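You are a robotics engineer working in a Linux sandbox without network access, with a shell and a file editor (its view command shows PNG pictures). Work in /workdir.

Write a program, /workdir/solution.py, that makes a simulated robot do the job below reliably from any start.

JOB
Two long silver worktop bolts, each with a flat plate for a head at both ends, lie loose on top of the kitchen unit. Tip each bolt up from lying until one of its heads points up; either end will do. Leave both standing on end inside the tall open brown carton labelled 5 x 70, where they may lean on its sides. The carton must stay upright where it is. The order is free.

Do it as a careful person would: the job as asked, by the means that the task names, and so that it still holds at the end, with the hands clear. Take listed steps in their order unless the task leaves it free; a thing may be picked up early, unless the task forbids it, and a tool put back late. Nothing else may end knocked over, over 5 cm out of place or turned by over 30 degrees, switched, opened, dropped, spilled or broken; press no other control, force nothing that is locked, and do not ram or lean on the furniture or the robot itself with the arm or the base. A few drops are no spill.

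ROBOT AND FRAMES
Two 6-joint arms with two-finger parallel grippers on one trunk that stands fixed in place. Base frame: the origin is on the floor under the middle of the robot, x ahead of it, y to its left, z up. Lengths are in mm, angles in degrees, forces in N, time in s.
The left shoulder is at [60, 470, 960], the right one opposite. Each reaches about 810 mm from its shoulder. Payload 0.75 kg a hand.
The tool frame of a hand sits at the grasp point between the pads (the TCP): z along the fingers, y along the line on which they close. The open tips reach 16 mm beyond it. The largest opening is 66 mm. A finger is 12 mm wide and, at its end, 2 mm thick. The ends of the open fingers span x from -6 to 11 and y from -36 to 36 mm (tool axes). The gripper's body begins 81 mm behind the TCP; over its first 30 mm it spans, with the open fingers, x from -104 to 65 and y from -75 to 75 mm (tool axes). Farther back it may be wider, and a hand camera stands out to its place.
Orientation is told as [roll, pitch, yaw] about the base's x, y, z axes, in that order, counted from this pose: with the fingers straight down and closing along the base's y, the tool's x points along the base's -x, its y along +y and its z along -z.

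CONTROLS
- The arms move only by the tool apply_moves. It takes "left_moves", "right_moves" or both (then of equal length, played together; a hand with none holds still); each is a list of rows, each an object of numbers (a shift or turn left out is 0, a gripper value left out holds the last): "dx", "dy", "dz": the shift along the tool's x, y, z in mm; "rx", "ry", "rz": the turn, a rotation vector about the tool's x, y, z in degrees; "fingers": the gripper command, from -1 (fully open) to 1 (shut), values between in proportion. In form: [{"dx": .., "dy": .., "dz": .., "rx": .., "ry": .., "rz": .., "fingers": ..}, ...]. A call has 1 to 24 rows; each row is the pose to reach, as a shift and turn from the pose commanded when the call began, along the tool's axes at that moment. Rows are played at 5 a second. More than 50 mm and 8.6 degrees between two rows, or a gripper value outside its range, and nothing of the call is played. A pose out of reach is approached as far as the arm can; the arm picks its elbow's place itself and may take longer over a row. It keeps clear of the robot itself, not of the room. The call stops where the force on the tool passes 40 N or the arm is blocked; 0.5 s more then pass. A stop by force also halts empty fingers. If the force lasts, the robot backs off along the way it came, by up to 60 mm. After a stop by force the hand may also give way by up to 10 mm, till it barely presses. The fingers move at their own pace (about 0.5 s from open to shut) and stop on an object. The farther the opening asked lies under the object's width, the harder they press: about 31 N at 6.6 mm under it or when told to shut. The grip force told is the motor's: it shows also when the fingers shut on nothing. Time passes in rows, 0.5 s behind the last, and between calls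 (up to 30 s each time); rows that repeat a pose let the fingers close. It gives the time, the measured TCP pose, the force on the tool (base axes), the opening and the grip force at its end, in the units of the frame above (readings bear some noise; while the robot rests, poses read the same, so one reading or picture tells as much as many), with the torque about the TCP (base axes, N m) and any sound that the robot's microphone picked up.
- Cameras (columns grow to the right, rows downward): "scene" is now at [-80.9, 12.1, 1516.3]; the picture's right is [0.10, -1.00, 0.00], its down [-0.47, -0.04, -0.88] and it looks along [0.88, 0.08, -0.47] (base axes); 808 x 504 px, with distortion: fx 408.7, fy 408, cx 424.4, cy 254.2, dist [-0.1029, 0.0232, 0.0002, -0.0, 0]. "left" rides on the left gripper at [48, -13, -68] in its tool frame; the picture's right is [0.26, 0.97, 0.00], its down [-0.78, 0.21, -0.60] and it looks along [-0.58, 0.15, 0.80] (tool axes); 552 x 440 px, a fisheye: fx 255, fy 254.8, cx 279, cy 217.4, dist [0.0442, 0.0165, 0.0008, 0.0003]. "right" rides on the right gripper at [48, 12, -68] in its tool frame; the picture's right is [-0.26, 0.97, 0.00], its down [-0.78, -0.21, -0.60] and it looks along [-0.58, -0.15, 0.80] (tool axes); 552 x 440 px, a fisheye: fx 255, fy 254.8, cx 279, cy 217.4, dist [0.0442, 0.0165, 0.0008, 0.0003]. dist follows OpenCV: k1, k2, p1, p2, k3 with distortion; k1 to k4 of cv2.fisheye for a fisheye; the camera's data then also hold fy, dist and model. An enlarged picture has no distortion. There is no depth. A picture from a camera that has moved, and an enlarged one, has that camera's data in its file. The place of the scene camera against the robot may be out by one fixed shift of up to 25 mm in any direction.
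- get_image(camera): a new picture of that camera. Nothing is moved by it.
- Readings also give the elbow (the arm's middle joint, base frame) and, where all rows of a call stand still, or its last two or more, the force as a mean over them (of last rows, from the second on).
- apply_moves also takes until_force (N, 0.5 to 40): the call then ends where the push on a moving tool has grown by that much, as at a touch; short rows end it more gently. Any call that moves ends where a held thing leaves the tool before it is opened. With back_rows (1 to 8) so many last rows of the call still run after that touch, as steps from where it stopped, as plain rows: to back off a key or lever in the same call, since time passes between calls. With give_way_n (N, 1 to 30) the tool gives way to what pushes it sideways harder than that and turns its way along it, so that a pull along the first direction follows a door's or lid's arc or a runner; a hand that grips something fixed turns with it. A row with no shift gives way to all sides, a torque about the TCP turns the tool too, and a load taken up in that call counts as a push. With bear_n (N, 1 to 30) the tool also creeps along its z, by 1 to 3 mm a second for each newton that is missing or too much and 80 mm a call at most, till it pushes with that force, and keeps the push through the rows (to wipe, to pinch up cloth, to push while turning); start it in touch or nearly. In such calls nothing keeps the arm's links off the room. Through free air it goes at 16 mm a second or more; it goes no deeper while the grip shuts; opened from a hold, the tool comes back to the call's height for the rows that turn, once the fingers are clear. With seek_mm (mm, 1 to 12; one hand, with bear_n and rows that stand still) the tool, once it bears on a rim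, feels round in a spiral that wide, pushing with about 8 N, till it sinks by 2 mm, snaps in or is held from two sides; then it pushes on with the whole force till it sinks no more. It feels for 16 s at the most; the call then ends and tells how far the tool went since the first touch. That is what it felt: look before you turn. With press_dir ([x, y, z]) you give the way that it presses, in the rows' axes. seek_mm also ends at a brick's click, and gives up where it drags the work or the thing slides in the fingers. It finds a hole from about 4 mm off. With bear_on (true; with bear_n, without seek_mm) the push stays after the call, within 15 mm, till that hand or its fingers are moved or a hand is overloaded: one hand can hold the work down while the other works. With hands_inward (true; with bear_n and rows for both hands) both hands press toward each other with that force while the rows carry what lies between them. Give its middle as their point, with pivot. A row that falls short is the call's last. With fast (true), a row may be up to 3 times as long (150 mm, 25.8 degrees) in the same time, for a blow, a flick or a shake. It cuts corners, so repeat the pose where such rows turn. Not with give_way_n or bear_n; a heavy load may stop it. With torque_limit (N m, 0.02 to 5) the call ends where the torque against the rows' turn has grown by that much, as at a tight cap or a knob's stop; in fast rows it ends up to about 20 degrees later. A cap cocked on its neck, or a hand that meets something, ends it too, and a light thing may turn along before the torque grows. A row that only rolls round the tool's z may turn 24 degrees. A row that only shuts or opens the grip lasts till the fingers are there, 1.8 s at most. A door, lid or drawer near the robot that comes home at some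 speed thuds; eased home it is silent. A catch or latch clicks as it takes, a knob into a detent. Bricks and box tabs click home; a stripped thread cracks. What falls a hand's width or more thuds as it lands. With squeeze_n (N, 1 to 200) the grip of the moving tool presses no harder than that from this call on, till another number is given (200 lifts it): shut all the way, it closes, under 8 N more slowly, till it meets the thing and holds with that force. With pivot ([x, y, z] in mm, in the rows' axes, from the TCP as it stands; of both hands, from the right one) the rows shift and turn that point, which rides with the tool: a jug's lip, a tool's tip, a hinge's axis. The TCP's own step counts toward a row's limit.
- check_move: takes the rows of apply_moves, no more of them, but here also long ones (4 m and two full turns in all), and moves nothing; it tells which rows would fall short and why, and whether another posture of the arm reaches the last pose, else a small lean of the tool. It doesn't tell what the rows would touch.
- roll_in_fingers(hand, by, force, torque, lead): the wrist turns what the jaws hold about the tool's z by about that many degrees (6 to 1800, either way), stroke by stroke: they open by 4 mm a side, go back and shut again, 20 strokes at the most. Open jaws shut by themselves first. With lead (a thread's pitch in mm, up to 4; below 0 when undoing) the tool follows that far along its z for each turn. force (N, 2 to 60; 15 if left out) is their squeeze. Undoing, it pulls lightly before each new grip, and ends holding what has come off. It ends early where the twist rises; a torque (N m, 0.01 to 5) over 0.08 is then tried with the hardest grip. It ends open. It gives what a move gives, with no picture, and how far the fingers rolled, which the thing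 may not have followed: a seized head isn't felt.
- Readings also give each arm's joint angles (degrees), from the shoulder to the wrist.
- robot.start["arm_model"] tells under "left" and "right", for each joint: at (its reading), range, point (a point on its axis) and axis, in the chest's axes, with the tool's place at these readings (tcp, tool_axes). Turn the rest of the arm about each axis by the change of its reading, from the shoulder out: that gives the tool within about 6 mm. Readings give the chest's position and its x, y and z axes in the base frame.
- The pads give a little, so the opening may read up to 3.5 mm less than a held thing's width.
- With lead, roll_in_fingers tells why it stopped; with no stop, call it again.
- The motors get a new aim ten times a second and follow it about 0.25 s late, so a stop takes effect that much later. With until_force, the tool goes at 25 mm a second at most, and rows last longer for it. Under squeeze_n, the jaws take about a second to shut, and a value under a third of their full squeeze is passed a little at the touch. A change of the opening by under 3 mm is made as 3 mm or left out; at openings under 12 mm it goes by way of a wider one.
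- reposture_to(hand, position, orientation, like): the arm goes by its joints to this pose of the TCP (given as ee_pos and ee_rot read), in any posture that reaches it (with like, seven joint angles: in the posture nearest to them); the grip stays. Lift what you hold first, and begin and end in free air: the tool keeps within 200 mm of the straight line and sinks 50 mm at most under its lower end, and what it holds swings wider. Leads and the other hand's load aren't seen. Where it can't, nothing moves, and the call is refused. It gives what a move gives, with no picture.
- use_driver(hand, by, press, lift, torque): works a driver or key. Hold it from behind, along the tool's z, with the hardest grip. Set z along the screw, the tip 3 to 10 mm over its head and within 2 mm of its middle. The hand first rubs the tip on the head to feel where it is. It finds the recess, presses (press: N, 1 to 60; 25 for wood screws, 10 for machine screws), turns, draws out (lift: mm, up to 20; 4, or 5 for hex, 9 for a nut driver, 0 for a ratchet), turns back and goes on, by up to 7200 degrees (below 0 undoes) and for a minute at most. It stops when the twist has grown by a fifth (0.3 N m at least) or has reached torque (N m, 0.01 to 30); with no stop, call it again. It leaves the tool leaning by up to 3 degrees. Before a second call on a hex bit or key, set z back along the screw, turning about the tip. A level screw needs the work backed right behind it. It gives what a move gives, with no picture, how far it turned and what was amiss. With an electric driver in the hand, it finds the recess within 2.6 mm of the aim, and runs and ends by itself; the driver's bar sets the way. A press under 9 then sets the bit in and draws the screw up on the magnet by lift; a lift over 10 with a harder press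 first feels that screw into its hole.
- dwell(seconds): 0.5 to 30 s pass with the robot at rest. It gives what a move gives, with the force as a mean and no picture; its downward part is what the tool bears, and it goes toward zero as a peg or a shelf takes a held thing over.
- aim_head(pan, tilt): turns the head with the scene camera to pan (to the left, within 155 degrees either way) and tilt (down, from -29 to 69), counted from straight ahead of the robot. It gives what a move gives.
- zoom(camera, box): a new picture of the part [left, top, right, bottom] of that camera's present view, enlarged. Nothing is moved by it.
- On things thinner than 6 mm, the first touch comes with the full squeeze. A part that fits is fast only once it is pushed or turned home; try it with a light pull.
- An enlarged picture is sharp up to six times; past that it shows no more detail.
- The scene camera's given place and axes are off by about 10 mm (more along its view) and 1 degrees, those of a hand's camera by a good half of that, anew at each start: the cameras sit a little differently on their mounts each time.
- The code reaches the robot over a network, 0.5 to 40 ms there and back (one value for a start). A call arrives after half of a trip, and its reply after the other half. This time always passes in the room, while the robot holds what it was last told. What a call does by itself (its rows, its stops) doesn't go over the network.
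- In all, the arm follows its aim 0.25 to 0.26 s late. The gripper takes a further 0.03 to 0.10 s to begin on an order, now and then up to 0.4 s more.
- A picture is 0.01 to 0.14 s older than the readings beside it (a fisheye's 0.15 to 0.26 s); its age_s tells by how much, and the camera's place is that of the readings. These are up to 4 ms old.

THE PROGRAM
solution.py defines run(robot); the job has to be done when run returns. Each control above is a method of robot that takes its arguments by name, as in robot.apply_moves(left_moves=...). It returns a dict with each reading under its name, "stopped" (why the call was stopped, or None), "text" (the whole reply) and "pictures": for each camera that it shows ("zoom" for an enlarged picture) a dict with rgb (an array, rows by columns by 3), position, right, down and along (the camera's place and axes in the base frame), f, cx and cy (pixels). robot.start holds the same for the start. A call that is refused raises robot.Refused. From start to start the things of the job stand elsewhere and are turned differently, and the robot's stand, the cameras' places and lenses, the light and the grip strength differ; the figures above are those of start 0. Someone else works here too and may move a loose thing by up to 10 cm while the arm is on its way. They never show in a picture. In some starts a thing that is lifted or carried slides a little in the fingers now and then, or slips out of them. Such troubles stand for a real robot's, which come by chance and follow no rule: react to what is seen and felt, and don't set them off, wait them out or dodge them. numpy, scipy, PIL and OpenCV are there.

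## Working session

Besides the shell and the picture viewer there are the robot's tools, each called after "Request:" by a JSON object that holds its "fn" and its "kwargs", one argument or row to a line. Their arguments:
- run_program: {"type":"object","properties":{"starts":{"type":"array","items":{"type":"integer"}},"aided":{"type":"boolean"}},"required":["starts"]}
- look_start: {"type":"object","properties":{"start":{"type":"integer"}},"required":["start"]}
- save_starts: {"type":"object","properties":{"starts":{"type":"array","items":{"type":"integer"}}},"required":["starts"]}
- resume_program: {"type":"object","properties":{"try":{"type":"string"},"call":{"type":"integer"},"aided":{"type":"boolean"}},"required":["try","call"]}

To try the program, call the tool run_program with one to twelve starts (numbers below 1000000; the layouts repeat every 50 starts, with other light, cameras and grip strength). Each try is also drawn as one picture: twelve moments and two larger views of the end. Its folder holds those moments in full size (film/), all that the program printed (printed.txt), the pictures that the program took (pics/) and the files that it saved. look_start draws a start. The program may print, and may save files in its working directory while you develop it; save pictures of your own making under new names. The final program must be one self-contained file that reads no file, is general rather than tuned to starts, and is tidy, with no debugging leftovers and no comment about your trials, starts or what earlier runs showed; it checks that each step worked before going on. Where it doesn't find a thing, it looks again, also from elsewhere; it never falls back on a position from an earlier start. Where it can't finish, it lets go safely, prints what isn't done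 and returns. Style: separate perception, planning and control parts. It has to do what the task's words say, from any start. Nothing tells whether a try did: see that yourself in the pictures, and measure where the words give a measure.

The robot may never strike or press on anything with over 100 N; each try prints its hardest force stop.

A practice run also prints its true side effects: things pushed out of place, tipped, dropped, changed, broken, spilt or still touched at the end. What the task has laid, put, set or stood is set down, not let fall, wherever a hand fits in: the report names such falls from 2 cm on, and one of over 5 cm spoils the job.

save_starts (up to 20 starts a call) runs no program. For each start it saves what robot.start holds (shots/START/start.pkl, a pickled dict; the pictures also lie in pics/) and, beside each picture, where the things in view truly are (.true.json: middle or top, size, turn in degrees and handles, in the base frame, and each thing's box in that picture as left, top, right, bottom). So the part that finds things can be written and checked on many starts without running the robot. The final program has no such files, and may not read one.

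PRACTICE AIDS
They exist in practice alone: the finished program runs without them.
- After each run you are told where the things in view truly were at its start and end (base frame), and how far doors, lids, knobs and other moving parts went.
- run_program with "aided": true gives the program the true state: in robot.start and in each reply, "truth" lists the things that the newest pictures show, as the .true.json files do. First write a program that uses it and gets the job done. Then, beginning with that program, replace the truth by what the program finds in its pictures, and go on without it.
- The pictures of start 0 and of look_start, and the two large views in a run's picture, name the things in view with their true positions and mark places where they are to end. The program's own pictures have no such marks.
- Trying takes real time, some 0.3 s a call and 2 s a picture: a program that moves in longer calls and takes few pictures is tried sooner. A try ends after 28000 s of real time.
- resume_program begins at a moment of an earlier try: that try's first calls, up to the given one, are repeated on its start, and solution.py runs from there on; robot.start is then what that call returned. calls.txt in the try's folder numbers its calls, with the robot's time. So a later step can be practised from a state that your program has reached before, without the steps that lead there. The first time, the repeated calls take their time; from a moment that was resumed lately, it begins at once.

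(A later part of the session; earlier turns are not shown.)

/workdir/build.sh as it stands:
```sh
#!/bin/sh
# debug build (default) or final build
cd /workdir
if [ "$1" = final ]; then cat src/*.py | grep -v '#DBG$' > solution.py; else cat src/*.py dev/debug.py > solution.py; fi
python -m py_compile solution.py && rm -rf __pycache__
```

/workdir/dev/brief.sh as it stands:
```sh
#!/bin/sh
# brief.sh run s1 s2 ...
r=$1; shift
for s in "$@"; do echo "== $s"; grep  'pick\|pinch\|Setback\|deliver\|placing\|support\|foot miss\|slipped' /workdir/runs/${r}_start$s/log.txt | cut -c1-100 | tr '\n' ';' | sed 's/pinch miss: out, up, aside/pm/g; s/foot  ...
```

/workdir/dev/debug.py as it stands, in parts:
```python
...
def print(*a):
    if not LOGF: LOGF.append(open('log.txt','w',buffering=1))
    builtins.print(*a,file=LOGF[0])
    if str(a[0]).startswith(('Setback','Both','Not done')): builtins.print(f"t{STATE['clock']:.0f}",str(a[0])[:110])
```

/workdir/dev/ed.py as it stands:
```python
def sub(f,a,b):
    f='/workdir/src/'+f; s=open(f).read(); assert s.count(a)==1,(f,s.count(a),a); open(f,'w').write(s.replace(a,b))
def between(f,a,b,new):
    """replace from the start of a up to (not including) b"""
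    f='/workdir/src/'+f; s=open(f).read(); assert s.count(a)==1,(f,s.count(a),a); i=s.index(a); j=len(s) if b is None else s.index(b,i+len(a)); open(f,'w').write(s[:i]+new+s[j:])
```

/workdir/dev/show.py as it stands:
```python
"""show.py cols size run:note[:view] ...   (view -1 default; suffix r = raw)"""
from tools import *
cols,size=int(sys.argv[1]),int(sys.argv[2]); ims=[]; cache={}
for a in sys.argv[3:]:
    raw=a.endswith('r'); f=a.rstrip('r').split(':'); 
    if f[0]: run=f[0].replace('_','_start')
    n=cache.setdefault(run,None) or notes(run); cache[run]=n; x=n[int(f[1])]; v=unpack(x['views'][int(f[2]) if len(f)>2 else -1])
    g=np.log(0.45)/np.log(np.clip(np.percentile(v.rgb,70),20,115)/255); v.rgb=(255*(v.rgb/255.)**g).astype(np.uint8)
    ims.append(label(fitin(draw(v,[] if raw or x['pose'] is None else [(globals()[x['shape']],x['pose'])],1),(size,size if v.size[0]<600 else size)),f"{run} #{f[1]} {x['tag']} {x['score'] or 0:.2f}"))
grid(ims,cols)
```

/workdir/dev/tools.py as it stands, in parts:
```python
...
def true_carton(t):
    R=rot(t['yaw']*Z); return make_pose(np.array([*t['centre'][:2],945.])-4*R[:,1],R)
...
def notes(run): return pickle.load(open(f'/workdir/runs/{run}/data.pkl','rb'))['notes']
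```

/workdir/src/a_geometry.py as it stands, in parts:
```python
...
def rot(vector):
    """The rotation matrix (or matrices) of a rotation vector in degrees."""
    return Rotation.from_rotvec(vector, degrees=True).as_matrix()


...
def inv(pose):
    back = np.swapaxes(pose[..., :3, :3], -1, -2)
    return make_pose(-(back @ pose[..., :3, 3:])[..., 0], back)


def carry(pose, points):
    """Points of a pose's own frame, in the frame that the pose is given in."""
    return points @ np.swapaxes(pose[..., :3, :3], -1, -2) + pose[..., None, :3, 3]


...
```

```bash
cd /workdir/dev && python - <<'E'
from ed import *
sub('a_geometry.py','''    return Rotation.from_rotvec(vector, degrees=True).as_matrix()
''','''    turns = Rotation.from_rotvec(np.reshape(vector, (-1, 3)), degrees=True)
    return turns.as_matrix().reshape(np.shape(vector) + (3,))
''')
E
export OMP_NUM_THREADS=1 OPENBLAS_NUM_THREADS=1
(timeout 560 python t10.py $(seq 0 14) > ../dbg/a.txt 2>&1 &  timeout 560 python t10.py $(seq 15 29) > ../dbg/b.txt 2>&1; wait); cat ../dbg/a.txt ../dbg/b.txt | sed 's/ lean25//; s/ slant0//' | cut -c1-200
```

```text
0 [490.  13.] 133
     l-1 -0.51 (2.1s)[6, -14, 11, 5] own -0.15 oth -inf foot[-17, 4, 3] slant9 room12[23, 8, -5, 11] side110 sight0.80[-10, 11, -5, -19]
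     r-1 -1.15 (1.1s)[-5, -7, 2, 9] own -inf oth -1.15 HAND -0.81 [0.0, -50.0, 270.0] roll76 (0.2s)[-16, -18, 4, 2][15, -6, 5, 23][21, 6, 2, -12] foot[17, 4, 3] slant9 room10[-5, -8, -9, -4] side110 s
1 [ 394. -149.] -75
     r+1 -0.06 (2.6s)[1, -4, -3, 7] own -0.06 oth -1.28 foot[14, 3, 3] room13[-10, 6, 2, 8] side240 sight0.87[7, -2, 10, -22]
     l+1 -0.24 (1.4s)[13, -11, 7, 9] own -0.24 oth -1.18 foot[-21, 2, 3] slant17 room9[2, 2, 1, 10] side100 sight0.87[-16, 11, -5, -23]
2 [ 371. -193.] -65
     r-1 -0.06 (2.5s)[1, -4, -2, 6] own -0.06 oth -1.50 foot[-15, -4, 3] room20[-23, -6, -20, 9] side210 sight0.80[20, -19, 12, -22]
     l+1 -1.06 (1.5s)[14, -12, 8, 9] own -1.64 oth -1.06 HAND -0.23 [0.0, 50.0, 90.0] roll52 (0.3s)[1, 4, -7, 13][-26, -28, 6, 9][-11, 3, 5, -22] foot[17, 4, 3] room9[24, -7, -17, -11] side270 sight0.
3 [374.  52.] 159
     l-1 -0.06 (2.2s)[7, -10, 5, 3] own -0.06 oth -inf foot[-14, -3, 3] room18[1, 2, 5, 2] side80 sight0.87[-7, 9, -2, -10]
     r-1 -1.77 (1.4s)[-12, -3, -4, 13] own -inf oth -1.36 HAND -0.64 [-45.0, -100.0, 90.0] roll52 (0.3s)[-1, -2, 0, 8][28, -32, -7, 7][11, -1, 8, -21] foot[20, 3, 3] slant17 room9[2, 15, -29, 3] side1
4 [430. -33.] -69
     r-1 -0.06 (2.7s)[-7, -9, 3, 6] own -0.06 oth -1.25 foot[15, 3, 3] room12[-5, 4, 3, 9] side250 sight0.87[10, 5, 4, -22]
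     l+1 -0.25 (1.4s)[8, -6, 1, 9] own -0.25 oth -1.27 foot[-22, 2, 3] slant9 room10[5, 1, 4, 10] side110 sight0.87[-13, 7, 2, -25]
5 [ 435. -134.] -127
     r-1 -0.17 (2.5s)[-1, -5, -1, 8] own -0.17 oth -1.33 foot[-17, 4, 3] slant9 room12[-20, -8, -1, 11] side210 sight0.73[37, 3, 6, -24]
     l-1 -0.56 (1.4s)[11, -10, 6, 10] own -0.56 oth -1.21 foot[14, 3, 5] slant17 room6[3, -1, 5, 8] side100 sight0.87[-15, 14, -9, -22]
6 [400. -70.] 115
     l-1 -0.15 (2.0s)[13, -7, 2, 11] own -0.15 oth -1.28 foot[-19, 3, 3] slant9 room12[0, -1, 7, 5] side100 sight0.80[-13, 12, -6, -20]
     r-1 -0.59 (1.1s)[-6, -5, -1, 7] own -0.59 oth -1.17 foot[-21, 2, 5] slant17 room13[0, -7, 14, -5] side290 sight0.80[6, 13, -7, -5]
7 [478.  -1.] 87
     r-1 -0.27 (1.9s)[-6, -12, 8, 5] own -0.27 oth -1.28 foot[-22, 2, 3] slant17 room13[-1, 1, 3, 4] side270 sight0.67[8, 13, -8, -12]
     l+1 -0.27 (1.0s)[7, -11, 6, 9] own -0.27 oth -1.73 foot[22, 2, 3] slant17 room13[0, -1, 6, -1] side90 sight0.67[-8, 13, -8, -12]
8 [412.  22.] -90
     l+1 -0.06 (3.9s)[6, -11, 6, 6] own -0.06 oth -1.15 foot[-20, 3, 3] room13[5, 4, 2, 6] side100 sight0.87[-10, 6, 3, -19]
     r+1 -0.15 (2.7s)[-6, -14, 12, 1] own -0.15 oth -1.07 foot[20, 3, 3] slant9 room11[-4, 10, -8, 14] side260 sight0.87[11, 7, 1, -20]
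9 [ 440. -104.] -111
     r+1 -0.14 (2.6s)[-3, -12, 8, 1] own -0.14 oth -1.24 foot[22, 2, 3] room14[-4, 10, -5, 12] side250 sight0.87[7, 3, 6, -20]
     l+1 -0.77 (1.3s)[11, -8, 2, 12] own -0.41 oth -1.32 foot[-16, 4, 3] slant17 room5[-1, -3, 7, 3] side100 sight0.87[-13, 12, -5, -21]
10 [385.   8.] 44
     r+1 -0.06 (3.1s)[-8, -10, 6, 4] own -0.06 oth -inf foot[17, 4, 3] room12[-7, -8, -1, 14] side250 sight0.80[13, 7, 1, -23]
     l-1 -1.06 (1.1s)[7, -10, 6, 4] own -inf oth -1.06 HAND -0.60 [-45.0, -150.0, 90.0] roll52 (0.3s)[0, -37, 5, 6][-14, 5, -9, 19][-47, 0, -6, -10] foot[-15, 3, 3] room10[-1, -19, 13, -8] side260 sig
11 [ 393. -229.] 143
     r+1 -1.24 (2.0s)[3, -4, -2, 5] own -1.24 oth -inf foot[21, 3, 3] slant9 room13[-9, -34, 10, -7] side150 sight0.00 WATCH -0.80 [-21. 245. 179.] (0.2s)[13, -11, 7, 13][42, -6, -1, -2]
     l+1 -2.51 (1.0s)[15, -15, 14, 6] lean15 own -1.19 oth -2.91 foot[19, 3, 6] slant24 room8[10, -12, -6, 15] side130 sight0.60[-21, 15, -9, -26]
12 [434.  39.] 34
     r+1 -0.15 (2.1s)[-7, -6, 1, 11] own -0.15 oth -inf foot[15, 3, 3] slant9 room10[-6, 0, 6, 8] side250 sight0.87[13, 10, -3, -22]
     l+1 -1.18 (1.2s)[7, -4, -2, 12] own -inf oth -1.18 HAND -0.53 [-45.0, -150.0, 90.0] roll52 (0.2s)[18, -46, -3, -1][-11, 2, -8, 19][-45, 0, -6, -11] foot[-15, 3, 3] slant9 room8[-3, -1, 8, -2] sid
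13 [409.  31.] -63
     l+1 -0.11 (2.6s)[5, -9, 4, 5] own -0.11 oth -1.15 foot[17, 4, 3] room12[16, -9, 0, 12] side140 sight0.67[-39, 6, 2, -24]
     r-1 -0.37 (1.3s)[-9, -11, 7, 7] own -0.37 oth -1.16 foot[-14, -2, 3] slant17 room8[-16, -7, -6, 13] side220 sight0.60[21, -8, 1, -24]
14 [417. -35.] 114
     r-1 -0.33 (2.0s)[-6, -10, 5, 6] own -0.33 oth -1.15 foot[-21, 2, 3] slant24 room13[1, -5, 10, -5] side290 sight0.80[7, 15, -11, -5]
     l+1 -0.57 (1.1s)[9, -14, 11, 4] own -0.15 oth -1.88 foot[19, 3, 3] slant9 room12[3, 10, -8, 12] side100 sight0.73[-11, 8, 0, -19]
15 [370.  13.] -61
     r-1 -0.06 (2.7s)[-5, -6, 0, 8] own -0.06 oth -1.15 foot[-15, 3, 3] room12[-9, 0, 7, 6] side260 sight0.87[14, 6, 3, -23]
     l+1 -0.48 (1.5s)[8, -8, 3, 6] own -0.48 oth -1.07 foot[20, 3, 3] room10[12, -10, 1, 13] side130 sight0.80[-39, 5, 3, -26]
16 [441.  49.] -90
     l+1 -0.06 (3.6s)[1, -7, 2, 4] own -0.06 oth -1.15 foot[-18, 3, 3] room12[10, -12, 3, 10] side110 sight0.87[-9, 5, 4, -22]
     r-1 -0.15 (1.3s)[-9, -14, 11, 3] own -0.15 oth -1.15 foot[20, 3, 3] slant9 room13[-2, 6, -3, 11] side260 sight0.87[12, 9, -2, -20]
17 [ 373. -196.] 179
     r-1 -0.74 (1.9s)[4, -4, -2, 4] own -0.74 oth -1.44 foot[22, 2, 3] room14[-11, -11, 4, 1] side180 sight0.40[44, 2, 6, -9]
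     l+1 -1.46 (0.8s)[19, -16, 15, 7] lean20 own -0.43 oth -2.04 foot[-14, -3, 5] slant17 room8[-4, 2, -1, 12] side100 sight0.80[-16, 15, -9, -24]
18 [431.  29.] 157
     l+1 -0.06 (3.3s)[3, -7, 1, 6] own -0.06 oth -inf foot[-14, 3, 3] room13[9, 2, 5, 10] side110 sight0.87[-10, 7, 1, -21]
     r+1 -1.42 (1.2s)[-11, -6, 0, 13] own -inf oth -1.12 HAND -0.72 [0.0, -50.0, 270.0] roll76 (0.2s)[-11, -19, 5, -5][17, -4, 2, 23][23, 5, 3, -9] foot[14, 1, 3] room7[-5, -12, -2, -10] side100 sight
19 [435.  51.] -40
     r+1 -0.15 (2.6s)[-8, -12, 8, 6] own -0.15 oth -1.29 foot[14, -1, 3] slant9 room13[-6, 6, -2, 13] side250 sight0.87[13, 9, 0, -24]
     l+1 -0.27 (1.4s)[6, -12, 9, 2] own -0.27 oth -1.25 foot[-20, 3, 3] room7[16, -4, -7, 14] side150 sight0.53[-19, -11, 5, -22]
20 [445. -40.] -103
     r-1 -0.06 (4.0s)[-5, -9, 4, 5] own -0.06 oth -1.16 foot[21, 3, 3] room13[-6, 4, 2, 10] side250 sight0.87[10, 5, 4, -22]
     l-1 -0.15 (2.4s)[6, -12, 9, 3] own -0.15 oth -1.21 foot[-17, 4, 3] slant9 room12[5, 5, -2, 12] side100 sight0.87[-11, 9, -2, -20]
21 [427. -43.] -154
     r-1 -0.33 (2.5s)[-5, -5, 0, 10] own -0.33 oth -1.15 foot[21, 2, 3] slant24 room13[-21, -10, -3, 6] side210 sight0.73[20, -10, 4, -21]
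     l-1 -0.51 (1.3s)[12, -8, 3, 12] own -0.15 oth -1.82 foot[-14, -2, 3] slant9 room9[19, -2, 8, 1] side100 sight0.87[-11, 10, -2, -20]
22 [399.  24.] -4
     r+1 -0.21 (2.4s)[-13, -6, 0, 13] own -0.06 oth -2.20 foot[14, -2, 3] room17[-21, -2, 10, 3] side250 sight0.87[13, 7, 2, -24]
     l-1 -1.19 (1.5s)[7, -7, 2, 7] own -1.19 oth -1.34 foot[-21, 2, 3] slant9 room9[22, -16, 7, 0] side170 sight0.00 WATCH -0.67 [  59. -152.  176.] (0.2s)[-8, -10, 5, 12][-44, 10, -3, -11]
23 [382.  -7.] -121
     l+1 -0.06 (2.5s)[8, -5, -1, 9] own -0.06 oth -1.18 foot[-15, 3, 3] room12[5, -1, 8, 5] side100 sight0.87[-11, 6, 3, -21]
     r-1 -0.25 (1.4s)[-6, -5, -1, 9] own -0.25 oth -1.27 foot[18, 3, 3] slant9 room6[-19, 5, 1, 10] side220 sight0.73[21, -11, 5, -23]
24 [ 394. -179.] 30
     r+1 -0.06 (2.1s)[-1, -7, 2, 3] own -0.06 oth -inf foot[-16, 4, 3] room12[-5, -4, -4, 10] side240 sight0.80[5, -2, 11, -19]
     l-1 -1.32 (1.1s)[16, -9, 4, 12] own -inf oth -1.12 HAND -0.25 [0.0, 50.0, 90.0] roll52 (0.2s)[-3, 0, -1, 8][-25, -28, 6, 10][-11, 4, 3, -21] foot[14, -1, 3] room8[41, -27, -11, -13] side280 sight
25 [384.   6.] -25
     r+1 -0.06 (3.7s)[-8, -4, -2, 9] own -0.06 oth -1.36 foot[-14, -2, 3] room17[-5, -3, 10, 5] side260 sight0.87[13, 5, 4, -22]
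     l+1 -0.99 (2.9s)[8, -14, 11, 0] own -0.97 oth -1.09 foot[-21, 2, 3] room9[15, -6, -6, 15] side150 sight0.47[-23, -9, 2, -18]
26 [409.  25.] 174
     l+1 -0.06 (2.2s)[7, -11, 7, 6] own -0.06 oth -2.58 foot[-14, -2, 3] room17[23, 4, 2, 6] side100 sight0.87[-9, 7, 1, -18]
     r+1 -1.08 (1.2s)[-9, -9, 5, 10] own -1.66 oth -1.08 HAND -0.71 [0.0, -50.0, 270.0] roll76 (0.2s)[-15, -14, -1, -2][18, -4, 2, 23][24, 5, 3, -8] foot[14, -2, 3] room8[-5, -12, -2, -9] side100 sigh
27 [ 440. -179.] -154
     r+1 -0.53 (2.5s)[1, -7, 1, 6] own -0.53 oth -2.20 foot[-19, 3, 3] room12[-23, -9, 1, 5] side190 sight0.53[38, 4, 5, -17]
     l-1 -1.24 (1.3s)[14, -12, 9, 7] lean15 own -0.57 oth -1.48 foot[14, -2, 6] slant24 room7[-1, -1, 0, 10] side100 sight0.87[-16, 15, -9, -24]
28 [509.   8.] -83
     r+1 -0.24 (3.6s)[-8, -10, 6, 11] own -0.24 oth -1.15 foot[-18, 3, 3] slant17 room10[2, -17, 6, 0] side260 sight0.87[10, 13, -7, -18]
     l+1 -1.86 (2.5s)[13, -14, 11, 4] own -0.36 oth -1.16 foot[19, 3, 6] slant17 room10[-7, -5, -12, 14] side110 sight0.87[-11, 11, -5, -21]
29 [ 375. -152.] 97
     r+1 -0.07 (2.2s)[-3, 1, -7, 12] own -0.07 oth -1.25 foot[-22, 2, 3] room13[-1, -10, -3, -10] side280 sight0.73[3, 7, 1, -6]
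     l-1 -0.60 (1.0s)[15, -10, 6, 11] own -0.24 oth -1.06 foot[22, 2, 3] slant17 room13[-1, -14, 3, 7] side100 sight0.73[-15, 12, -6, -22]
```

```bash
cd /workdir && ./build.sh && wc -l solution.py
```

```text
1805 solution.py
```

Request:
{"fn": "run_program", "kwargs": {
  "starts": [8,10,11,17,22,27],
  "aided": true
}}

```text
start 8: the program ran to its end; ended at 300 s after 215 calls; force stops 0; side effects: none; picture: runs/014_start8/film.png
truly, at the start (base frame, mm): worktop bolt middle [432.0, -193.0, 953.0], turned -53.0 degrees; open box of five by seventy screws middle [416.0, 22.0, 1047.0], turned -90.0 degrees; worktop bolt middle [445.0, 184.0, 953.0], turned 79.0 degrees; brass screw middle [420.0, -401.0, 949.0], turned -90.0 degrees
truly, at the end (base frame, mm): worktop bolt middle [407.0, 0.0, 1021.0], turned -161.0 degrees; open box of five by seventy screws middle [416.0, 22.0, 1047.0], turned -90.0 degrees; worktop bolt middle [406.0, 49.0, 1021.0], turned 155.0 degrees; brass screw middle [420.0, -401.0, 949.0], turned -90.0 degrees
truly, parts that move: east base cupboard left door turns from 0 (shut) to 100 (open) degrees: 0 at the start, 0 to 0 on the way, 0 at the end; east base cupboard right door turns from 0 (shut) to 100 (open) degrees: 0 at the start, 0 to 0 on the way, 0 at the end
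t31 Setback: the bolt is not where it was.
t172 Setback: the right arm stopped short: stopped in row 7 (right hand): the held thing left the tool; the command
t300 Both bolts stand in the carton.

start 10: the program ran to its end; ended at 279 s after 186 calls; force stops 0; side effects: none; picture: runs/014_start10/film.png
truly, at the start (base frame, mm): worktop bolt middle [367.0, -161.0, 953.0], turned -55.0 degrees; open box of five by seventy screws middle [382.0, 11.0, 1047.0], turned 44.0 degrees; worktop bolt middle [385.0, 169.0, 953.0], turned -121.0 degrees; brass screw middle [370.0, -317.0, 949.0], turned -90.0 degrees
truly, at the end (base frame, mm): worktop bolt middle [376.0, -10.0, 1021.0], turned -86.0 degrees; open box of five by seventy screws middle [382.0, 11.0, 1047.0], turned 44.0 degrees; worktop bolt middle [401.0, 17.0, 1021.0], turned -48.0 degrees; brass screw middle [370.0, -317.0, 949.0], turned -90.0 degrees
truly, parts that move: east base cupboard right door turns from 0 (shut) to 100 (open) degrees: 0 at the start, 0 to 0 on the way, 0 at the end; east base cupboard left door turns from 0 (shut) to 100 (open) degrees: 0 at the start, 0 to 0 on the way, 0 at the end
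t279 Both bolts stand in the carton.

start 11: the program ran to its end; ended at 688 s after 479 calls; force stops 0; side effects: none; picture: runs/014_start11/film.png
truly, at the start (base frame, mm): worktop bolt middle [380.0, -382.0, 953.0], turned -86.0 degrees; open box of five by seventy screws middle [391.0, -232.0, 1047.0], turned 143.0 degrees; worktop bolt middle [401.0, -24.0, 953.0], turned 74.0 degrees; brass screw middle [370.0, -515.0, 949.0], turned -90.0 degrees; hob unit top drawer middle [467.0, 642.0, 817.0], slid to 0.0 (shut 0.0, open 400.0)
truly, at the end (base frame, mm): worktop bolt middle [393.0, -235.0, 1032.0], turned 66.0 degrees; open box of five by seventy screws middle [404.0, -248.0, 1047.0], turned 147.0 degrees; worktop bolt middle [383.0, -230.0, 1020.0], turned -123.0 degrees; brass screw middle [370.0, -515.0, 949.0], turned -90.0 degrees; hob unit top drawer middle [467.0, 642.0, 817.0], slid to 0.0 (shut 0.0, open 400.0)
truly, parts that move: hob unit top drawer slides from 0 (shut) to 400 (open) mm: 0 at the start, 0 to 0 on the way, 0 at the end; east base cupboard left door turns from 0 (shut) to 100 (open) degrees: 0 at the start, 0 to 0 on the way, 0 at the end; east base cupboard right door turns from 0 (shut) to 100 (open) degrees: 0 at the start, 0 to 0 on the way, 0 at the end
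t314 Setback: the bolt does not get down to the carton's floor.
t337 Setback: the bolt has slid in the fingers.
t379 Setback: the held bolt is not to be seen over the carton.
t468 Setback: no hand can look into the carton.
t669 Setback: DEBUG count fell short
t688 Both bolts stand in the carton.

start 17: the program ran to its end; ended at 236 s after 170 calls; force stops 0; side effects: none; picture: runs/014_start17/film.png
truly, at the start (base frame, mm): worktop bolt middle [369.0, -414.0, 953.0], turned 94.0 degrees; open box of five by seventy screws middle [373.0, -200.0, 1047.0], turned 179.0 degrees; worktop bolt middle [363.0, -72.0, 954.0], turned 121.0 degrees; brass screw middle [370.0, -552.0, 949.0], turned -90.0 degrees; hob unit top drawer middle [467.0, 592.0, 817.0], slid to 0.0 (shut 0.0, open 400.0)
truly, at the end (base frame, mm): worktop bolt middle [347.0, -191.0, 1021.0], turned -64.0 degrees; open box of five by seventy screws middle [373.0, -200.0, 1047.0], turned 179.0 degrees; worktop bolt middle [393.0, -206.0, 1021.0], turned -74.0 degrees; brass screw middle [370.0, -552.0, 949.0], turned -90.0 degrees; hob unit top drawer middle [467.0, 592.0, 817.0], slid to 0.0 (shut 0.0, open 400.0)
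truly, parts that move: hob unit top drawer slides from 0 (shut) to 400 (open) mm: 0 at the start, 0 to 0 on the way, 0 at the end; east base cupboard right door turns from 0 (shut) to 100 (open) degrees: 0 at the start, 0 to 0 on the way, 0 at the end; east base cupboard left door turns from 0 (shut) to 100 (open) degrees: 0 at the start, 0 to 0 on the way, 0 at the end
t236 Both bolts stand in the carton.

start 22: the program ran to its end; ended at 399 s after 280 calls; force stops 0; side effects: none; picture: runs/014_start22/film.png
truly, at the start (base frame, mm): worktop bolt middle [393.0, -107.0, 953.0], turned -121.0 degrees; open box of five by seventy screws middle [399.0, 28.0, 1047.0], turned -4.0 degrees; worktop bolt middle [378.0, 183.0, 953.0], turned -106.0 degrees; brass screw middle [370.0, -322.0, 949.0], turned -90.0 degrees
truly, at the end (base frame, mm): worktop bolt middle [394.0, 16.0, 1021.0], turned -24.0 degrees; open box of five by seventy screws middle [399.0, 28.0, 1047.0], turned -4.0 degrees; worktop bolt middle [415.0, 14.0, 1022.0], turned -25.0 degrees; brass screw middle [370.0, -322.0, 949.0], turned -90.0 degrees
truly, parts that move: east base cupboard right door turns from 0 (shut) to 100 (open) degrees: 0 at the start, 0 to 0 on the way, 0 at the end; east base cupboard left door turns from 0 (shut) to 100 (open) degrees: 0 at the start, 0 to 0 on the way, 0 at the end; fifth wall cupboard door turns from 0 (shut) to 95 (open) degrees: 0 at the start, 0 to 0 on the way, 0 at the end
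t31 Setback: the bolt is not where it was.
t258 Setback: the fingers did not get hold of the stub.
t399 Both bolts stand in the carton.

start 27: the program ran to its end; ended at 256 s after 176 calls; force stops 0; side effects: none; picture: runs/014_start27/film.png
truly, at the start (base frame, mm): worktop bolt middle [452.0, -351.0, 953.0], turned -97.0 degrees; open box of five by seventy screws middle [442.0, -183.0, 1047.0], turned -154.0 degrees; worktop bolt middle [412.0, 37.0, 953.0], turned -60.0 degrees; brass screw middle [420.0, -529.0, 949.0], turned -90.0 degrees; hob unit top drawer middle [517.0, 642.0, 817.0], slid to 0.0 (shut 0.0, open 400.0)
truly, at the end (base frame, mm): worktop bolt middle [414.0, -186.0, 1021.0], turned 141.0 degrees; open box of five by seventy screws middle [442.0, -183.0, 1047.0], turned -154.0 degrees; worktop bolt middle [462.0, -178.0, 1021.0], turned 132.0 degrees; brass screw middle [420.0, -529.0, 949.0], turned -90.0 degrees; hob unit top drawer middle [517.0, 642.0, 817.0], slid to 0.0 (shut 0.0, open 400.0)
truly, parts that move: hob unit top drawer slides from 0 (shut) to 400 (open) mm: 0 at the start, 0 to 0 on the way, 0 at the end; east base cupboard right door turns from 0 (shut) to 100 (open) degrees: 0 at the start, 0 to 0 on the way, 0 at the end; east base cupboard left door turns from 0 (shut) to 100 (open) degrees: 0 at the start, 0 to 0 on the way, 0 at the end
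t31 Setback: the bolt is not where it was.
t256 Both bolts stand in the carton.
```

```bash
cd /workdir; dev/brief.sh 014 8 10 17 22 27; echo; grep -v 'register\|in hand\|^held\|before hand 0' runs/014_start11/log.txt | cut -c1-150
```

```text
== 8

pick right 1 -0.06 [0. 0. 0.];Setback: the bolt is not where it was.;
pick left 1 -0.06 [0. 0. 0.];pm [-0.5 -1.8 0.3];deliver left -0.06 -1.15;placing -0.06 sight 0.87 side 100.0 foot [[-19.7 2.9 3.]] up [-4. -11. 134.5]; fm [-2.3 -0.4 0.1]; fm [-2.6 -0.4 -4.7]; fm [1.7 2.4 -1.3]; fm [1.7 2.4 -1.3]; support 78 foot -0.7;
pick right 1 -0.15 [0. 0. 0.];pm [1.3 -1.3 -1.1];Setback: the right arm stopped short: stopped in row 7 (right hand): the held thing left the tool; t;The bolt has slipped out of the fingers.;
pick right 1 -0.27 [0. -5. 0.];pm [-1.3 2.9 0.5];pm [-1.2 -0.5 0.1];deliver right -0.18 -1.06;placing -0.18 sight 0.87 side 260.0 foot [[20. 2.8 6.]] up [4. -11. 134.5]; fm [1.1 -0.6 -0.9]; fm [0.6 1.3 -5.8]; fm [2.7 -0.1 -3.8]; fm [2.7 -0.1 -3.8]; support 88 foot 0.3; support 70 foot -1.9;
== 10

pick right 1 -0.06 [0. 0. 0.];pm [0.1 -1. 0.9];deliver right -0.06 -inf;placing -0.06 sight 0.87 side 260.0 foot [[-14.9 3.3 3.]] up [-4. -11. 134.5]; fm [-0.8 0.2 1.3]; fm [2.1 -0.9 -6.3]; fm [2.2 0. -0.9]; fm [2.2 0. -0.9]; support 59 foot -1.5;
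pick left -1 -1.18 [0. 0. 0.];pm [0.1 -2.5 1.4];deliver left -inf -1.18;pm [0.6 -1.8 0.8];deliver right -0.22 -inf;placing -0.13 sight 0.8 side 240.0 foot [[18.1 3.4 3.]] up [4. -11. 134.5]; fm [0.8 0.4 2.2]; fm [-0.9 0.2 -0.9]; fm [3.4 -1.8 5.]; fm [-1.5 0.6 0.7]; support 70 foot 0.1; support 57 foot -1.1;
== 17

pick right -1 -0.74 [0. 0. 0.];pm [-0.3 -1.5 1.9];deliver right -0.73 -1.45;placing -0.73 sight 0.4 side 180.0 foot [[22.3 1.7 3.]] up [4. -11. 134.5]; fm [-0.2 1.1 -2.2]; fm [-1.2 -2. -1.]; fm [0.7 -2.5 -1.4]; fm [0.7 -2.5 -1.4]; support 60 foot 7.6;
pick left 1 -1.48 [0.4 -5. 9.];pm [1.5 -1.2 -0.9];pm [-0. 2.1 0.];pm [0.7 0.9 -2.1];deliver left -0.4 -1.97;placing -0.29 sight 0.87 side 100.0 foot [[-14. -2.4 1.5]] up [-4. -11. 134.5]; fm [-1.9 0.9 2.7]; fm [5.7 1.8 -2.3]; fm [0.7 0. 3.7]; fm [0.8 0.2 0.7]; support 44 foot 5.5; support 68 foot 3.4;
== 22

pick right 1 -0.08 [0. 0. 0.];Setback: the bolt is not where it was.;
pick right 1 -0.06 [0. 0. 0.];pm [1.8 -1. 1.2];pm [0.7 -1. 1.6];deliver right -0.06 -2.23;placing -0.09 sight 0.87 side 260.0 foot [[-14.4 -3.5 1.5]] up [-4. -11. 134.5]; fm [0.1 -1.8 0.5]; fm [-0.5 0. 0.]; fm [0.8 -1.4 1.5]; fm [0.8 -1.4 1.5]; support 71 foot -2.0;
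pick left -1 -1.08 [0. 0. 0.];pm [1.4 -1.6 -0.5];deliver left -1.7 -1.08;pm [0.9 2.7 4.5];pm [-0.4 -8.2 -4.9];pm [2.4 4.2 5.6];pm [2.4 1.3 4.2];Setback: the fingers did not get hold of the stub.;deliver left -1.69 -1.17;pm [2.8 -2.3 4.7];pm [0.6 0.2 1.];deliver right -0.15 -inf;placing -0.09 sight 0.87 side 250.0 foot [[13.7 -1.4 3.]] up [4. -11. 134.5]; fm [1.1 -1.2 -0.9]; fm [1.8 2.2 -7.3]; fm [2.1 1.4 1.8]; fm [2.1 1.4 1.8]; support 62 foot -3.6; support 40 foot -1.7;
== 27

pick right 1 -0.53 [0. 0. 0.];Setback: the bolt is not where it was.;
pick right 1 -0.52 [0. 0. 0.];pm [-2.5 -1.7 -0.5];deliver right -0.62 -1.98;placing -0.58 sight 0.8 side 210.0 foot [[21.3 2.3 6.]] up [4. -11. 134.5]; fm [2.1 0.2 -0.6]; fm [1.9 -3.5 -1.7]; fm [-0.7 -2.8 -3.6]; fm [-0.7 -2.8 -3.6]; support 54 foot -0.9;
pick left -1 -1.34 [0. 0. -9.];pm [0.8 -1.1 2.1];deliver left -0.99 -1.53;placing -0.62 sight 0.8 side 120.0 foot [[-14.8 -4.4 1.5]] up [-4. -11. 134.5]; fm [-0.4 -1.4 8.3]; fm [2.2 1.9 -5.7]; fm [0.7 1.2 0.4]; fm [0.7 1.2 0.4]; support 59 foot 5.3; support 58 foot -1.1;

#0 c5 t5 carton 0.84 n183 
#1 c7 t8 carton 0.85 n183 
#2 c11 t14 lying 0.75 n177 
#3 c15 t18 lying 0.73 n173 
pick left 1 -1.01 [0. 0. 0.]
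#5 c20 t29 lying 0.74 n177 
pinch miss: out, up, aside [-1.7 -0.8  1. ]
opening 4.8
deliver left -inf -2.35
pinch miss: out, up, aside [-0.3 -0.4 -3.9]
pinch miss: out, up, aside [ 0.1 -0.7  1.7]
opening 4.8
deliver right -1.36 -inf
watch post -0.8 [ 382.4   24.3 1109.6]
#24 c96 t131 stereo 0.67 n172 [-8.9 -2.4 -3.  -2.1 -0.9 -2.7]
   vs truth: centre [ 1.4  6.  -0.3] tilt 79.5 100
placing -1.07 sight 0.0 side 150.0 foot [[20.3  2.7  3. ]] up [  4.  -11.  134.5]
#30 c108 t145 stereo 0.64 n169 [-0.6 -3.9 -0.3  0.2 -0.3 -0.2]
   vs truth: centre [0.8 1.7 0.5] tilt 81.5 98
   foot miss [-3.  -3.5 -0.7]
#36 c118 t154 stereo 0.67 n167 [ 1.   0.1 -0.4  0.3 -0.2 -0.2]
   vs truth: centre [0.7 2.2 0.1] tilt 81.7 98
   foot miss [-1.3  1.3 -0.1]
#41 c126 t165 stereo 0.68 n86 [-0.3 -0.4  0.3 -0.3 -0.1  0. ]
   vs truth: centre [ 0.8  3.3 -0.7] tilt 81.5 98
   foot miss [-1.3  0.2 -0.9]
#46 c134 t176 stereo 0.15 n7 [ 0.  -0.  -0.1  0.   0.  -0. ]
   foot miss [-0.3  0.5  0.4]
   foot miss [-0.3  0.5  0.4]
lookout right -0.66
#47 c140 t192 peek 0.74 n187 [-3.8  5.4 12.9 -2.5  0.4 -0.6]
#48 c141 t192 standing 0.67 n141 
    support 59 foot -1.1
   vs truth: centre [-1.1 -0.4  0.1] tilt 81.3 93
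#49 c144 t200 carton again 0.86 n183 [-0.3  0.1  0.3  0.4  0.8  0.2]
#50 c146 t202 lying 0.71 n173 
pick right 1 -1.74 [0. 0. 0.]
#52 c151 t209 lying 0.71 n173 
pinch miss: out, up, aside [-1.2 -1.7 -0.8]
opening 4.8
deliver right -1.64 -inf
watch post -0.83 [ 382.7  112.4 1083.8]
#63 c181 t246 stereo 0.62 n200 [ 3.2 -3.7 -6.9  0.1  1.3 -0.4]
   vs truth: centre [ 1.8  5.7 -0.1] tilt 74.2 106
placing -1.51 sight 0.0 side 150.0 foot [[20.9  2.4  4.5]] up [  4.  -11.  134.5]
#69 c194 t261 stereo 0.66 n156 [ 0.1 -4.  -0.5  0.1  0.1 -0.3]
   vs truth: centre [ 0.3  3.  -0. ] tilt 73.3 107
   foot miss [-1.6 -3.4 -0.9]
#75 c204 t270 stereo 0.68 n156 [ 1.4 -1.5 -0.6  0.1 -0.1 -0.3]
   vs truth: centre [0.6 1.8 0.5] tilt 73.3 106
   foot miss [-0.1 -0.3 -0.3]
#80 c212 t280 stereo 0.65 n84 [-0.3  0.4  0.9  0.4 -0.2 -0.2]
   vs truth: centre [0.7 4.  0. ] tilt 73.4 107
   foot miss [ 0.1  1.6 -1.8]
#85 c220 t290 stereo 0.33 n59 [ 0.8 -0.   0.   0.   0.  -0. ]
   foot miss [10.3 -1.6 16.3]
   foot miss [ 6.7 -1.  10.7]
lookout left -2.59
#86 c229 t314 peek 0.69 n190 [-4.9  4.2 -1.8 -0.1 -0.  -0.7]
#87 c230 t314 standing 0.63 n33 
    support 17 foot 3.1
Setback: the bolt does not get down to the carton's floor.
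#88 c232 t320 carton again 0.85 n183 [-1.4  0.5 -0.3  0.4  0.8 -0.1]
deliver right -1.53 -inf
watch post -0.8 [ 358.4   28.3 1107.9]
Setback: the bolt has slid in the fingers.
#91 c242 t341 carton again 0.64 n23 [ 0.7 -0.1  1.1  0.2  0.1 -0.3]
deliver right -1.86 -inf
watch post -0.81 [ 359.2   28.2 1109. ]
#98 c256 t362 stereo 0.53 n153 [2.7 0.7 0.5 0.8 0.4 6.9]
   vs truth: centre [-0.6  1.8  0.5] tilt 83.0 96
placing -2.03 sight 0.0 side 150.0 foot [[20.7  2.5 10.5]] up [  4.  -11.  134.5]
#104 c270 t379 stereo 0.33 n150 [-12.7   4.3  -2.3   0.1   0.4  -0.1]
Setback: the held bolt is not to be seen over the carton.
#105 c273 t385 carton again 0.23 n9 [-0.4  0.6 -0.9  0.  -0.2  0.2]
#106 c279 t398 carton 0.83 n186 
#107 c281 t401 carton 0.85 n186 
deliver right -1.3 -inf
watch post -0.8 [ 378.2   11.4 1108. ]
#114 c294 t422 stereo 0.58 n151 [ 0.4  1.3 -2.1  0.2 -0.4  5.2]
   vs truth: centre [-1.6  1.1  1.7] tilt 81.4 98
placing -1.4 sight 0.0 side 150.0 foot [[21.8  2.  10.5]] up [  4.  -11.  134.5]
#120 c306 t435 stereo 0.55 n143 [ 0.7  0.6 -1.5 -0.3  0.4  0.2]
   vs truth: centre [-0.3  3.   0.5] tilt 81.8 98
   foot miss [-1.4  1.5 -1.8]
#125 c314 t446 stereo 0.65 n67 [-0.6 -0.3  0.9 -0.5  0.3  0. ]
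   vs truth: centre [-0.9  3.   0.1] tilt 81.9 98
   foot miss [-1.5 -0.5 -1.2]
#130 c322 t456 stereo 0.46 n30 [-0.8 -0.3  1.8  0.   0.   0. ]
   foot miss [ 5.8 -1.6 10.2]
   foot miss [ 5.  -1.   8.8]
lookout left -inf
Setback: no hand can look into the carton.
#131 c329 t469 carton again 0.58 n15 [-1.2 -1.5 -0.6  0.1  0.2 -1. ]
#132 c335 t483 carton 0.82 n186 
#133 c337 t486 carton 0.84 n186 
deliver right -1.34 -inf
#134 c345 t506 carton again 0.83 n186 [ 0.3 -0.  -0.3  0.4  0.8 -0.1]
#135 c349 t510 lying 0.38 n179 
#136 c351 t512 lying 0.32 n194 
#137 c355 t515 lying 0.73 n173 
#140 c379 t542 lying 0.41 n180 
#141 c387 t550 lying 0.28 n173 
#142 c389 t551 lying 0.26 n173 
#143 c391 t552 lying 0.17 n162 
lookout right -0.77
#144 c395 t559 peek 0.88 n171 [-10.7  -4.8   4.8  -0.8  -1.7  -1.2]
#145 c396 t559 standing 0.70 n110 
    support 50 foot 6.6
   vs truth: centre [-1.  -0.6  0.1] tilt 76.4 92
pick right 1 -1.44 [0. 0. 0.]
#147 c402 t574 lying 0.70 n173 
pinch miss: out, up, aside [-2.2 -3.  -1.2]
opening 4.8
deliver right -1.47 -inf
watch post -0.83 [ 397.5   96.1 1083.3]
#158 c432 t610 stereo 0.66 n198 [ 1.8 -5.4 -5.5 -0.4  1.7 -1.7]
   vs truth: centre [ 0.2  1.3 -0.6] tilt 88.2 89
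placing -1.27 sight 0.0 side 140.0 foot [[21.   2.4  6. ]] up [  4.  -11.  134.5]
#164 c446 t626 stereo 0.74 n268 [ 0.7 -0.9 -1.2  0.4  0.  -0.3]
   vs truth: centre [0.4 0.9 0.5] tilt 89.5 89
   foot miss [-0.8  0.2 -0.5]
#169 c454 t637 stereo 0.73 n85 [-0.5 -0.   1.1  0.1 -0.2 -0.2]
   vs truth: centre [0.2 2.3 0.2] tilt 89.8 90
   foot miss [-1.1  0.3  0.2]
#174 c462 t648 stereo 0.36 n26 [ 0.2  0.  -0.   0.   0.  -0. ]
   foot miss [ 2.1 -1.6  4.3]
   foot miss [ 2.2 -2.4  4.3]
lookout right -0.66
#175 c472 t669 peek 0.73 n180 [-12.6   1.3   9.8  -1.   -2.1  -2.3]
#176 c473 t669 standing 0.73 n136 
    support 66 foot 11.7
   vs truth: centre [ 5.1 -1.8  1.5] tilt 85.6 90
#177 c473 t669 standing 0.41 n83 
    support 13 foot 1.5
Setback: DEBUG count fell short
lookout right -0.76
#178 c475 t678 peek 0.72 n167 [-1.7  5.2  6.9 -1.1  2.4  0.3]
#179 c476 t678 standing 0.74 n136 
    support 68 foot 12.8
   vs truth: centre [  2.   -1.  -10.5] tilt 85.7 91
#180 c476 t678 standing 0.67 n96 
    support 42 foot 4.3
   vs truth: centre [-1.  -2.3 -0.2] tilt 75.2 90
#181 c479 t688 carton again 0.83 n186 [-0.5  0.6 -0.2  0.4  0.8  0.3]
Both bolts stand in the carton.
```

View /workdir/runs/014_start11/film.png

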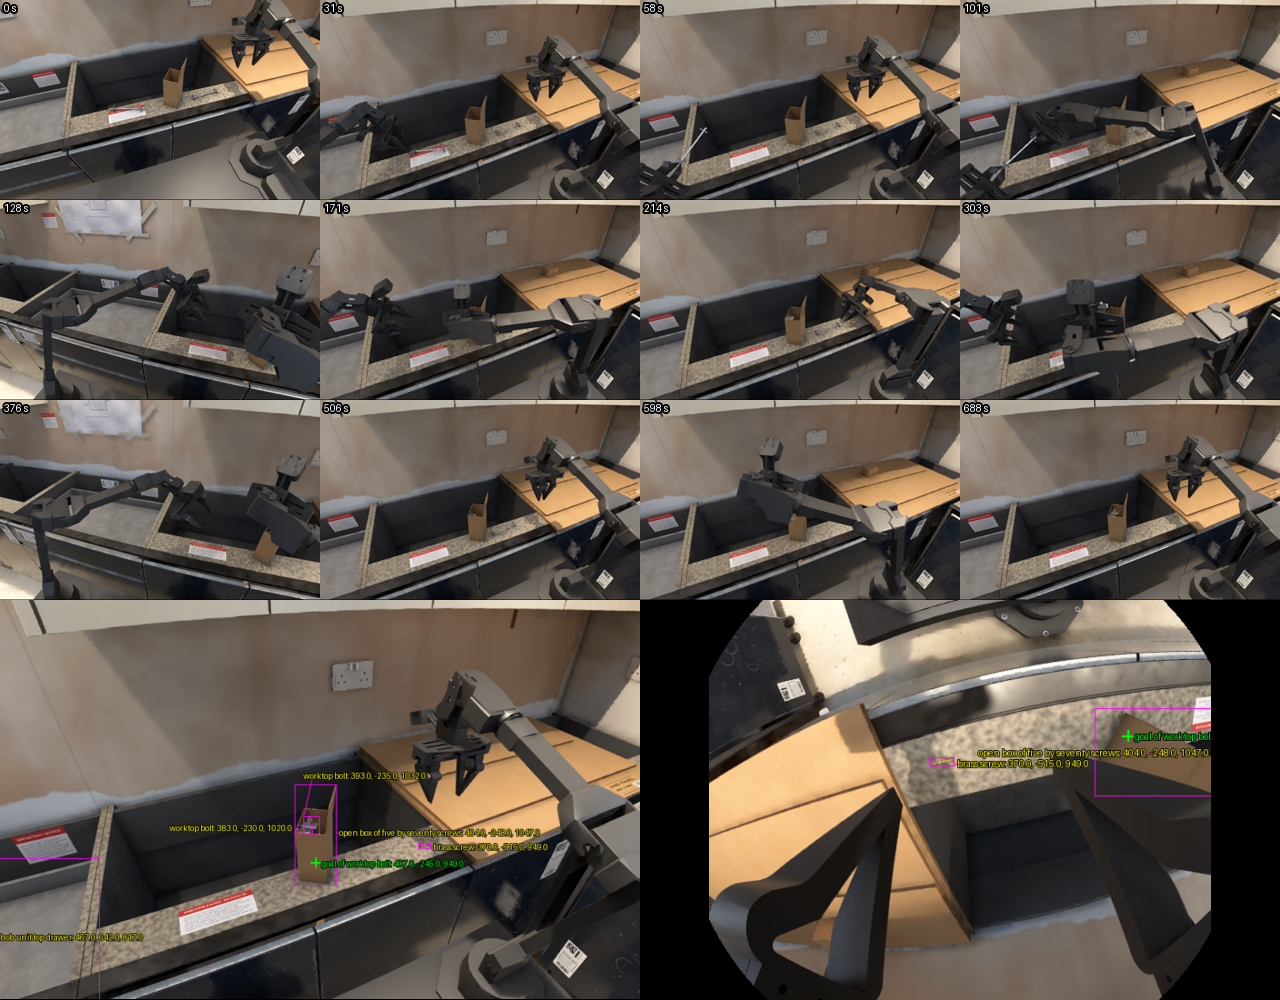

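```bash
cd /workdir/dev && cat > t21.py <<'E'
from tools import *
N=notes(sys.argv[1]); last=None
for k,x in enumerate(N):
    th=x['truth']; c=[t for t in th if 'box' in t['name']]; bs=[t for t in th if 'bolt' in t['name']]
    if not c: continue
    C=true_carton(c[0]); s=f"{c[0]['centre']} {c[0]['yaw']} t{c[0].get('tilt')} "+' '.join(f"{carry(inv(C),np.array([t['centre']],float))[0].round().tolist()} y{t['yaw']} t{t['tilt']}" for t in bs if t['centre'][2]>990 and np.linalg.norm(t['centre'][:2]-C[:2,3])<130)
    if s!=last and k>=int(sys.argv[2]): print(k,x['tag'],s)
    last=s
E
python t21.py 014_start11 46; sed -n '/^#9[89]/,/^#105/p' ../runs/014_start11/log.txt | cut -c1-120; grep -n 'apply_moves' ../runs/014_start11/calls.txt | sed -n 1,3p | cut -c1-250; python show.py 3 520 014_11:48 :80 :85 :85r :104 :130r
```

```text
47 peek [391.0, -232.0, 1047.0] 143.0 t0 [24.0, -5.0, 76.0] y-95.0 t93
57 carton before hand [391.0, -232.0, 1047.0] 143.0 t0 [107.0, 22.0, 226.0] y146.0 t106 [24.0, -5.0, 76.0] y-95.0 t93
58 in hand [391.0, -232.0, 1047.0] 143.0 t0 [107.0, 22.0, 226.0] y147.0 t106 [24.0, -5.0, 76.0] y-95.0 t93
64 in hand [391.0, -232.0, 1047.0] 143.0 t0 [23.0, 10.0, 232.0] y151.0 t107 [24.0, -5.0, 76.0] y-95.0 t93
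65 register [391.0, -232.0, 1047.0] 143.0 t0 [23.0, 10.0, 233.0] y151.0 t107 [24.0, -5.0, 76.0] y-95.0 t93
70 in hand [391.0, -232.0, 1047.0] 143.0 t0 [25.0, 5.0, 233.0] y151.0 t106 [24.0, -5.0, 76.0] y-95.0 t93
71 register [391.0, -232.0, 1047.0] 143.0 t0 [25.0, 6.0, 233.0] y151.0 t106 [24.0, -5.0, 76.0] y-95.0 t93
76 register [391.0, -232.0, 1047.0] 143.0 t0 [6.0, 5.0, 170.0] y151.0 t107 [24.0, -5.0, 76.0] y-95.0 t93
81 register [390.0, -232.0, 1047.0] 143.0 t0 [15.0, -4.0, 98.0] y108.0 t92 [26.0, -5.0, 76.0] y-98.0 t94
86 peek [389.0, -232.0, 1047.0] 143.0 t0 [26.0, -3.0, 76.0] y-110.0 t93
89 carton before hand [389.0, -232.0, 1047.0] 143.0 t0 [111.0, 8.0, 221.0] y126.0 t97 [26.0, -3.0, 76.0] y-110.0 t93
92 carton before hand [389.0, -232.0, 1047.0] 143.0 t0 [111.0, 8.0, 214.0] y121.0 t96 [26.0, -3.0, 76.0] y-110.0 t93
93 in hand [389.0, -232.0, 1047.0] 143.0 t0 [111.0, 8.0, 215.0] y121.0 t96 [26.0, -3.0, 76.0] y-110.0 t93
99 in hand [408.0, -248.0, 1047.0] 148.0 t0 [41.0, -2.0, 231.0] y135.0 t99 [25.0, -3.0, 76.0] y-100.0 t94
100 register [408.0, -248.0, 1047.0] 148.0 t0 [41.0, -1.0, 231.0] y134.0 t99 [25.0, -3.0, 76.0] y-100.0 t94
105 carton again [408.0, -248.0, 1047.0] 148.0 t0 [125.0, 3.0, 234.0] y133.0 t99 [25.0, -3.0, 76.0] y-100.0 t94
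106 carton [408.0, -248.0, 1047.0] 148.0 t0 [25.0, -3.0, 76.0] y-100.0 t94
108 carton before hand [408.0, -248.0, 1047.0] 148.0 t0 [101.0, 6.0, 232.0] y144.0 t98 [25.0, -3.0, 76.0] y-100.0 t94
115 in hand [408.0, -248.0, 1047.0] 148.0 t0 [17.0, 2.0, 233.0] y140.0 t98 [25.0, -3.0, 76.0] y-100.0 t94
116 register [408.0, -248.0, 1047.0] 148.0 t0 [16.0, 2.0, 234.0] y139.0 t98 [25.0, -3.0, 76.0] y-100.0 t94
121 register [408.0, -248.0, 1047.0] 148.0 t0 [6.0, 3.0, 173.0] y140.0 t98 [25.0, -3.0, 76.0] y-100.0 t94
126 register [408.0, -248.0, 1047.0] 148.0 t0 [18.0, -2.0, 97.0] y85.0 t91 [28.0, -2.0, 75.0] y-111.0 t92
131 carton again [405.0, -249.0, 1047.0] 146.0 t0 [105.0, 2.0, 224.0] y128.0 t97 [28.0, -0.0, 75.0] y-116.0 t92
132 carton [405.0, -249.0, 1047.0] 146.0 t0 [28.0, -0.0, 75.0] y-116.0 t92
152 carton before hand [405.0, -249.0, 1047.0] 146.0 t0 [84.0, -4.0, 231.0] y-7.0 t89 [28.0, -0.0, 75.0] y-116.0 t92
153 in hand [405.0, -249.0, 1047.0] 146.0 t0 [84.0, -4.0, 231.0] y-8.0 t89 [28.0, -0.0, 75.0] y-116.0 t92
159 in hand [405.0, -249.0, 1047.0] 146.0 t0 [0.0, 2.0, 236.0] y-94.0 t89 [28.0, -0.0, 75.0] y-116.0 t92
160 register [405.0, -249.0, 1047.0] 146.0 t0 [0.0, 2.0, 236.0] y-97.0 t89 [28.0, -0.0, 75.0] y-116.0 t92
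165 register [405.0, -249.0, 1047.0] 146.0 t0 [-0.0, 3.0, 175.0] y-101.0 t90 [28.0, -0.0, 75.0] y-116.0 t92
170 register [404.0, -249.0, 1048.0] 146.0 t0 [18.0, -1.0, 87.0] y84.0 t92 [29.0, -0.0, 75.0] y-119.0 t91
175 peek [404.0, -248.0, 1047.0] 147.0 t0 [16.0, -1.0, 87.0] y66.0 t91 [27.0, 0.0, 75.0] y-123.0 t90
#98 c256 t362 stereo 0.53 n153 [2.7 0.7 0.5 0.8 0.4 6.9]
   vs truth: centre [-0.6  1.8  0.5] tilt 83.0 96
placing -2.03 sight 0.0 side 150.0 foot [[20.7  2.5 10.5]] up [  4.  -11.  134.5]
#99 c263 t373 in hand 0.60 n144 [ 0.1  0.1 -0.3 -0.4 -0.1 -0.2]
held [-7.3 -0.4 -1.2  0.5  0.5  0.5]
#100 c270 t379 register 0.41 n48 
#101 c270 t379 register 0.21 n64 
#102 c270 t379 register 0.36 n31 
#103 c270 t379 register 0.71 n207 
#104 c270 t379 stereo 0.33 n150 [-12.7   4.3  -2.3   0.1   0.4  -0.1]
Setback: the held bolt is not to be seen over the carton.
#105 c273 t385 carton again 0.23 n9 [-0.4  0.6 -0.9  0.  -0.2  0.2]
16:16 25.6 s apply_moves
21:21 31.1 s apply_moves
24:24 33.4 s apply_moves
```

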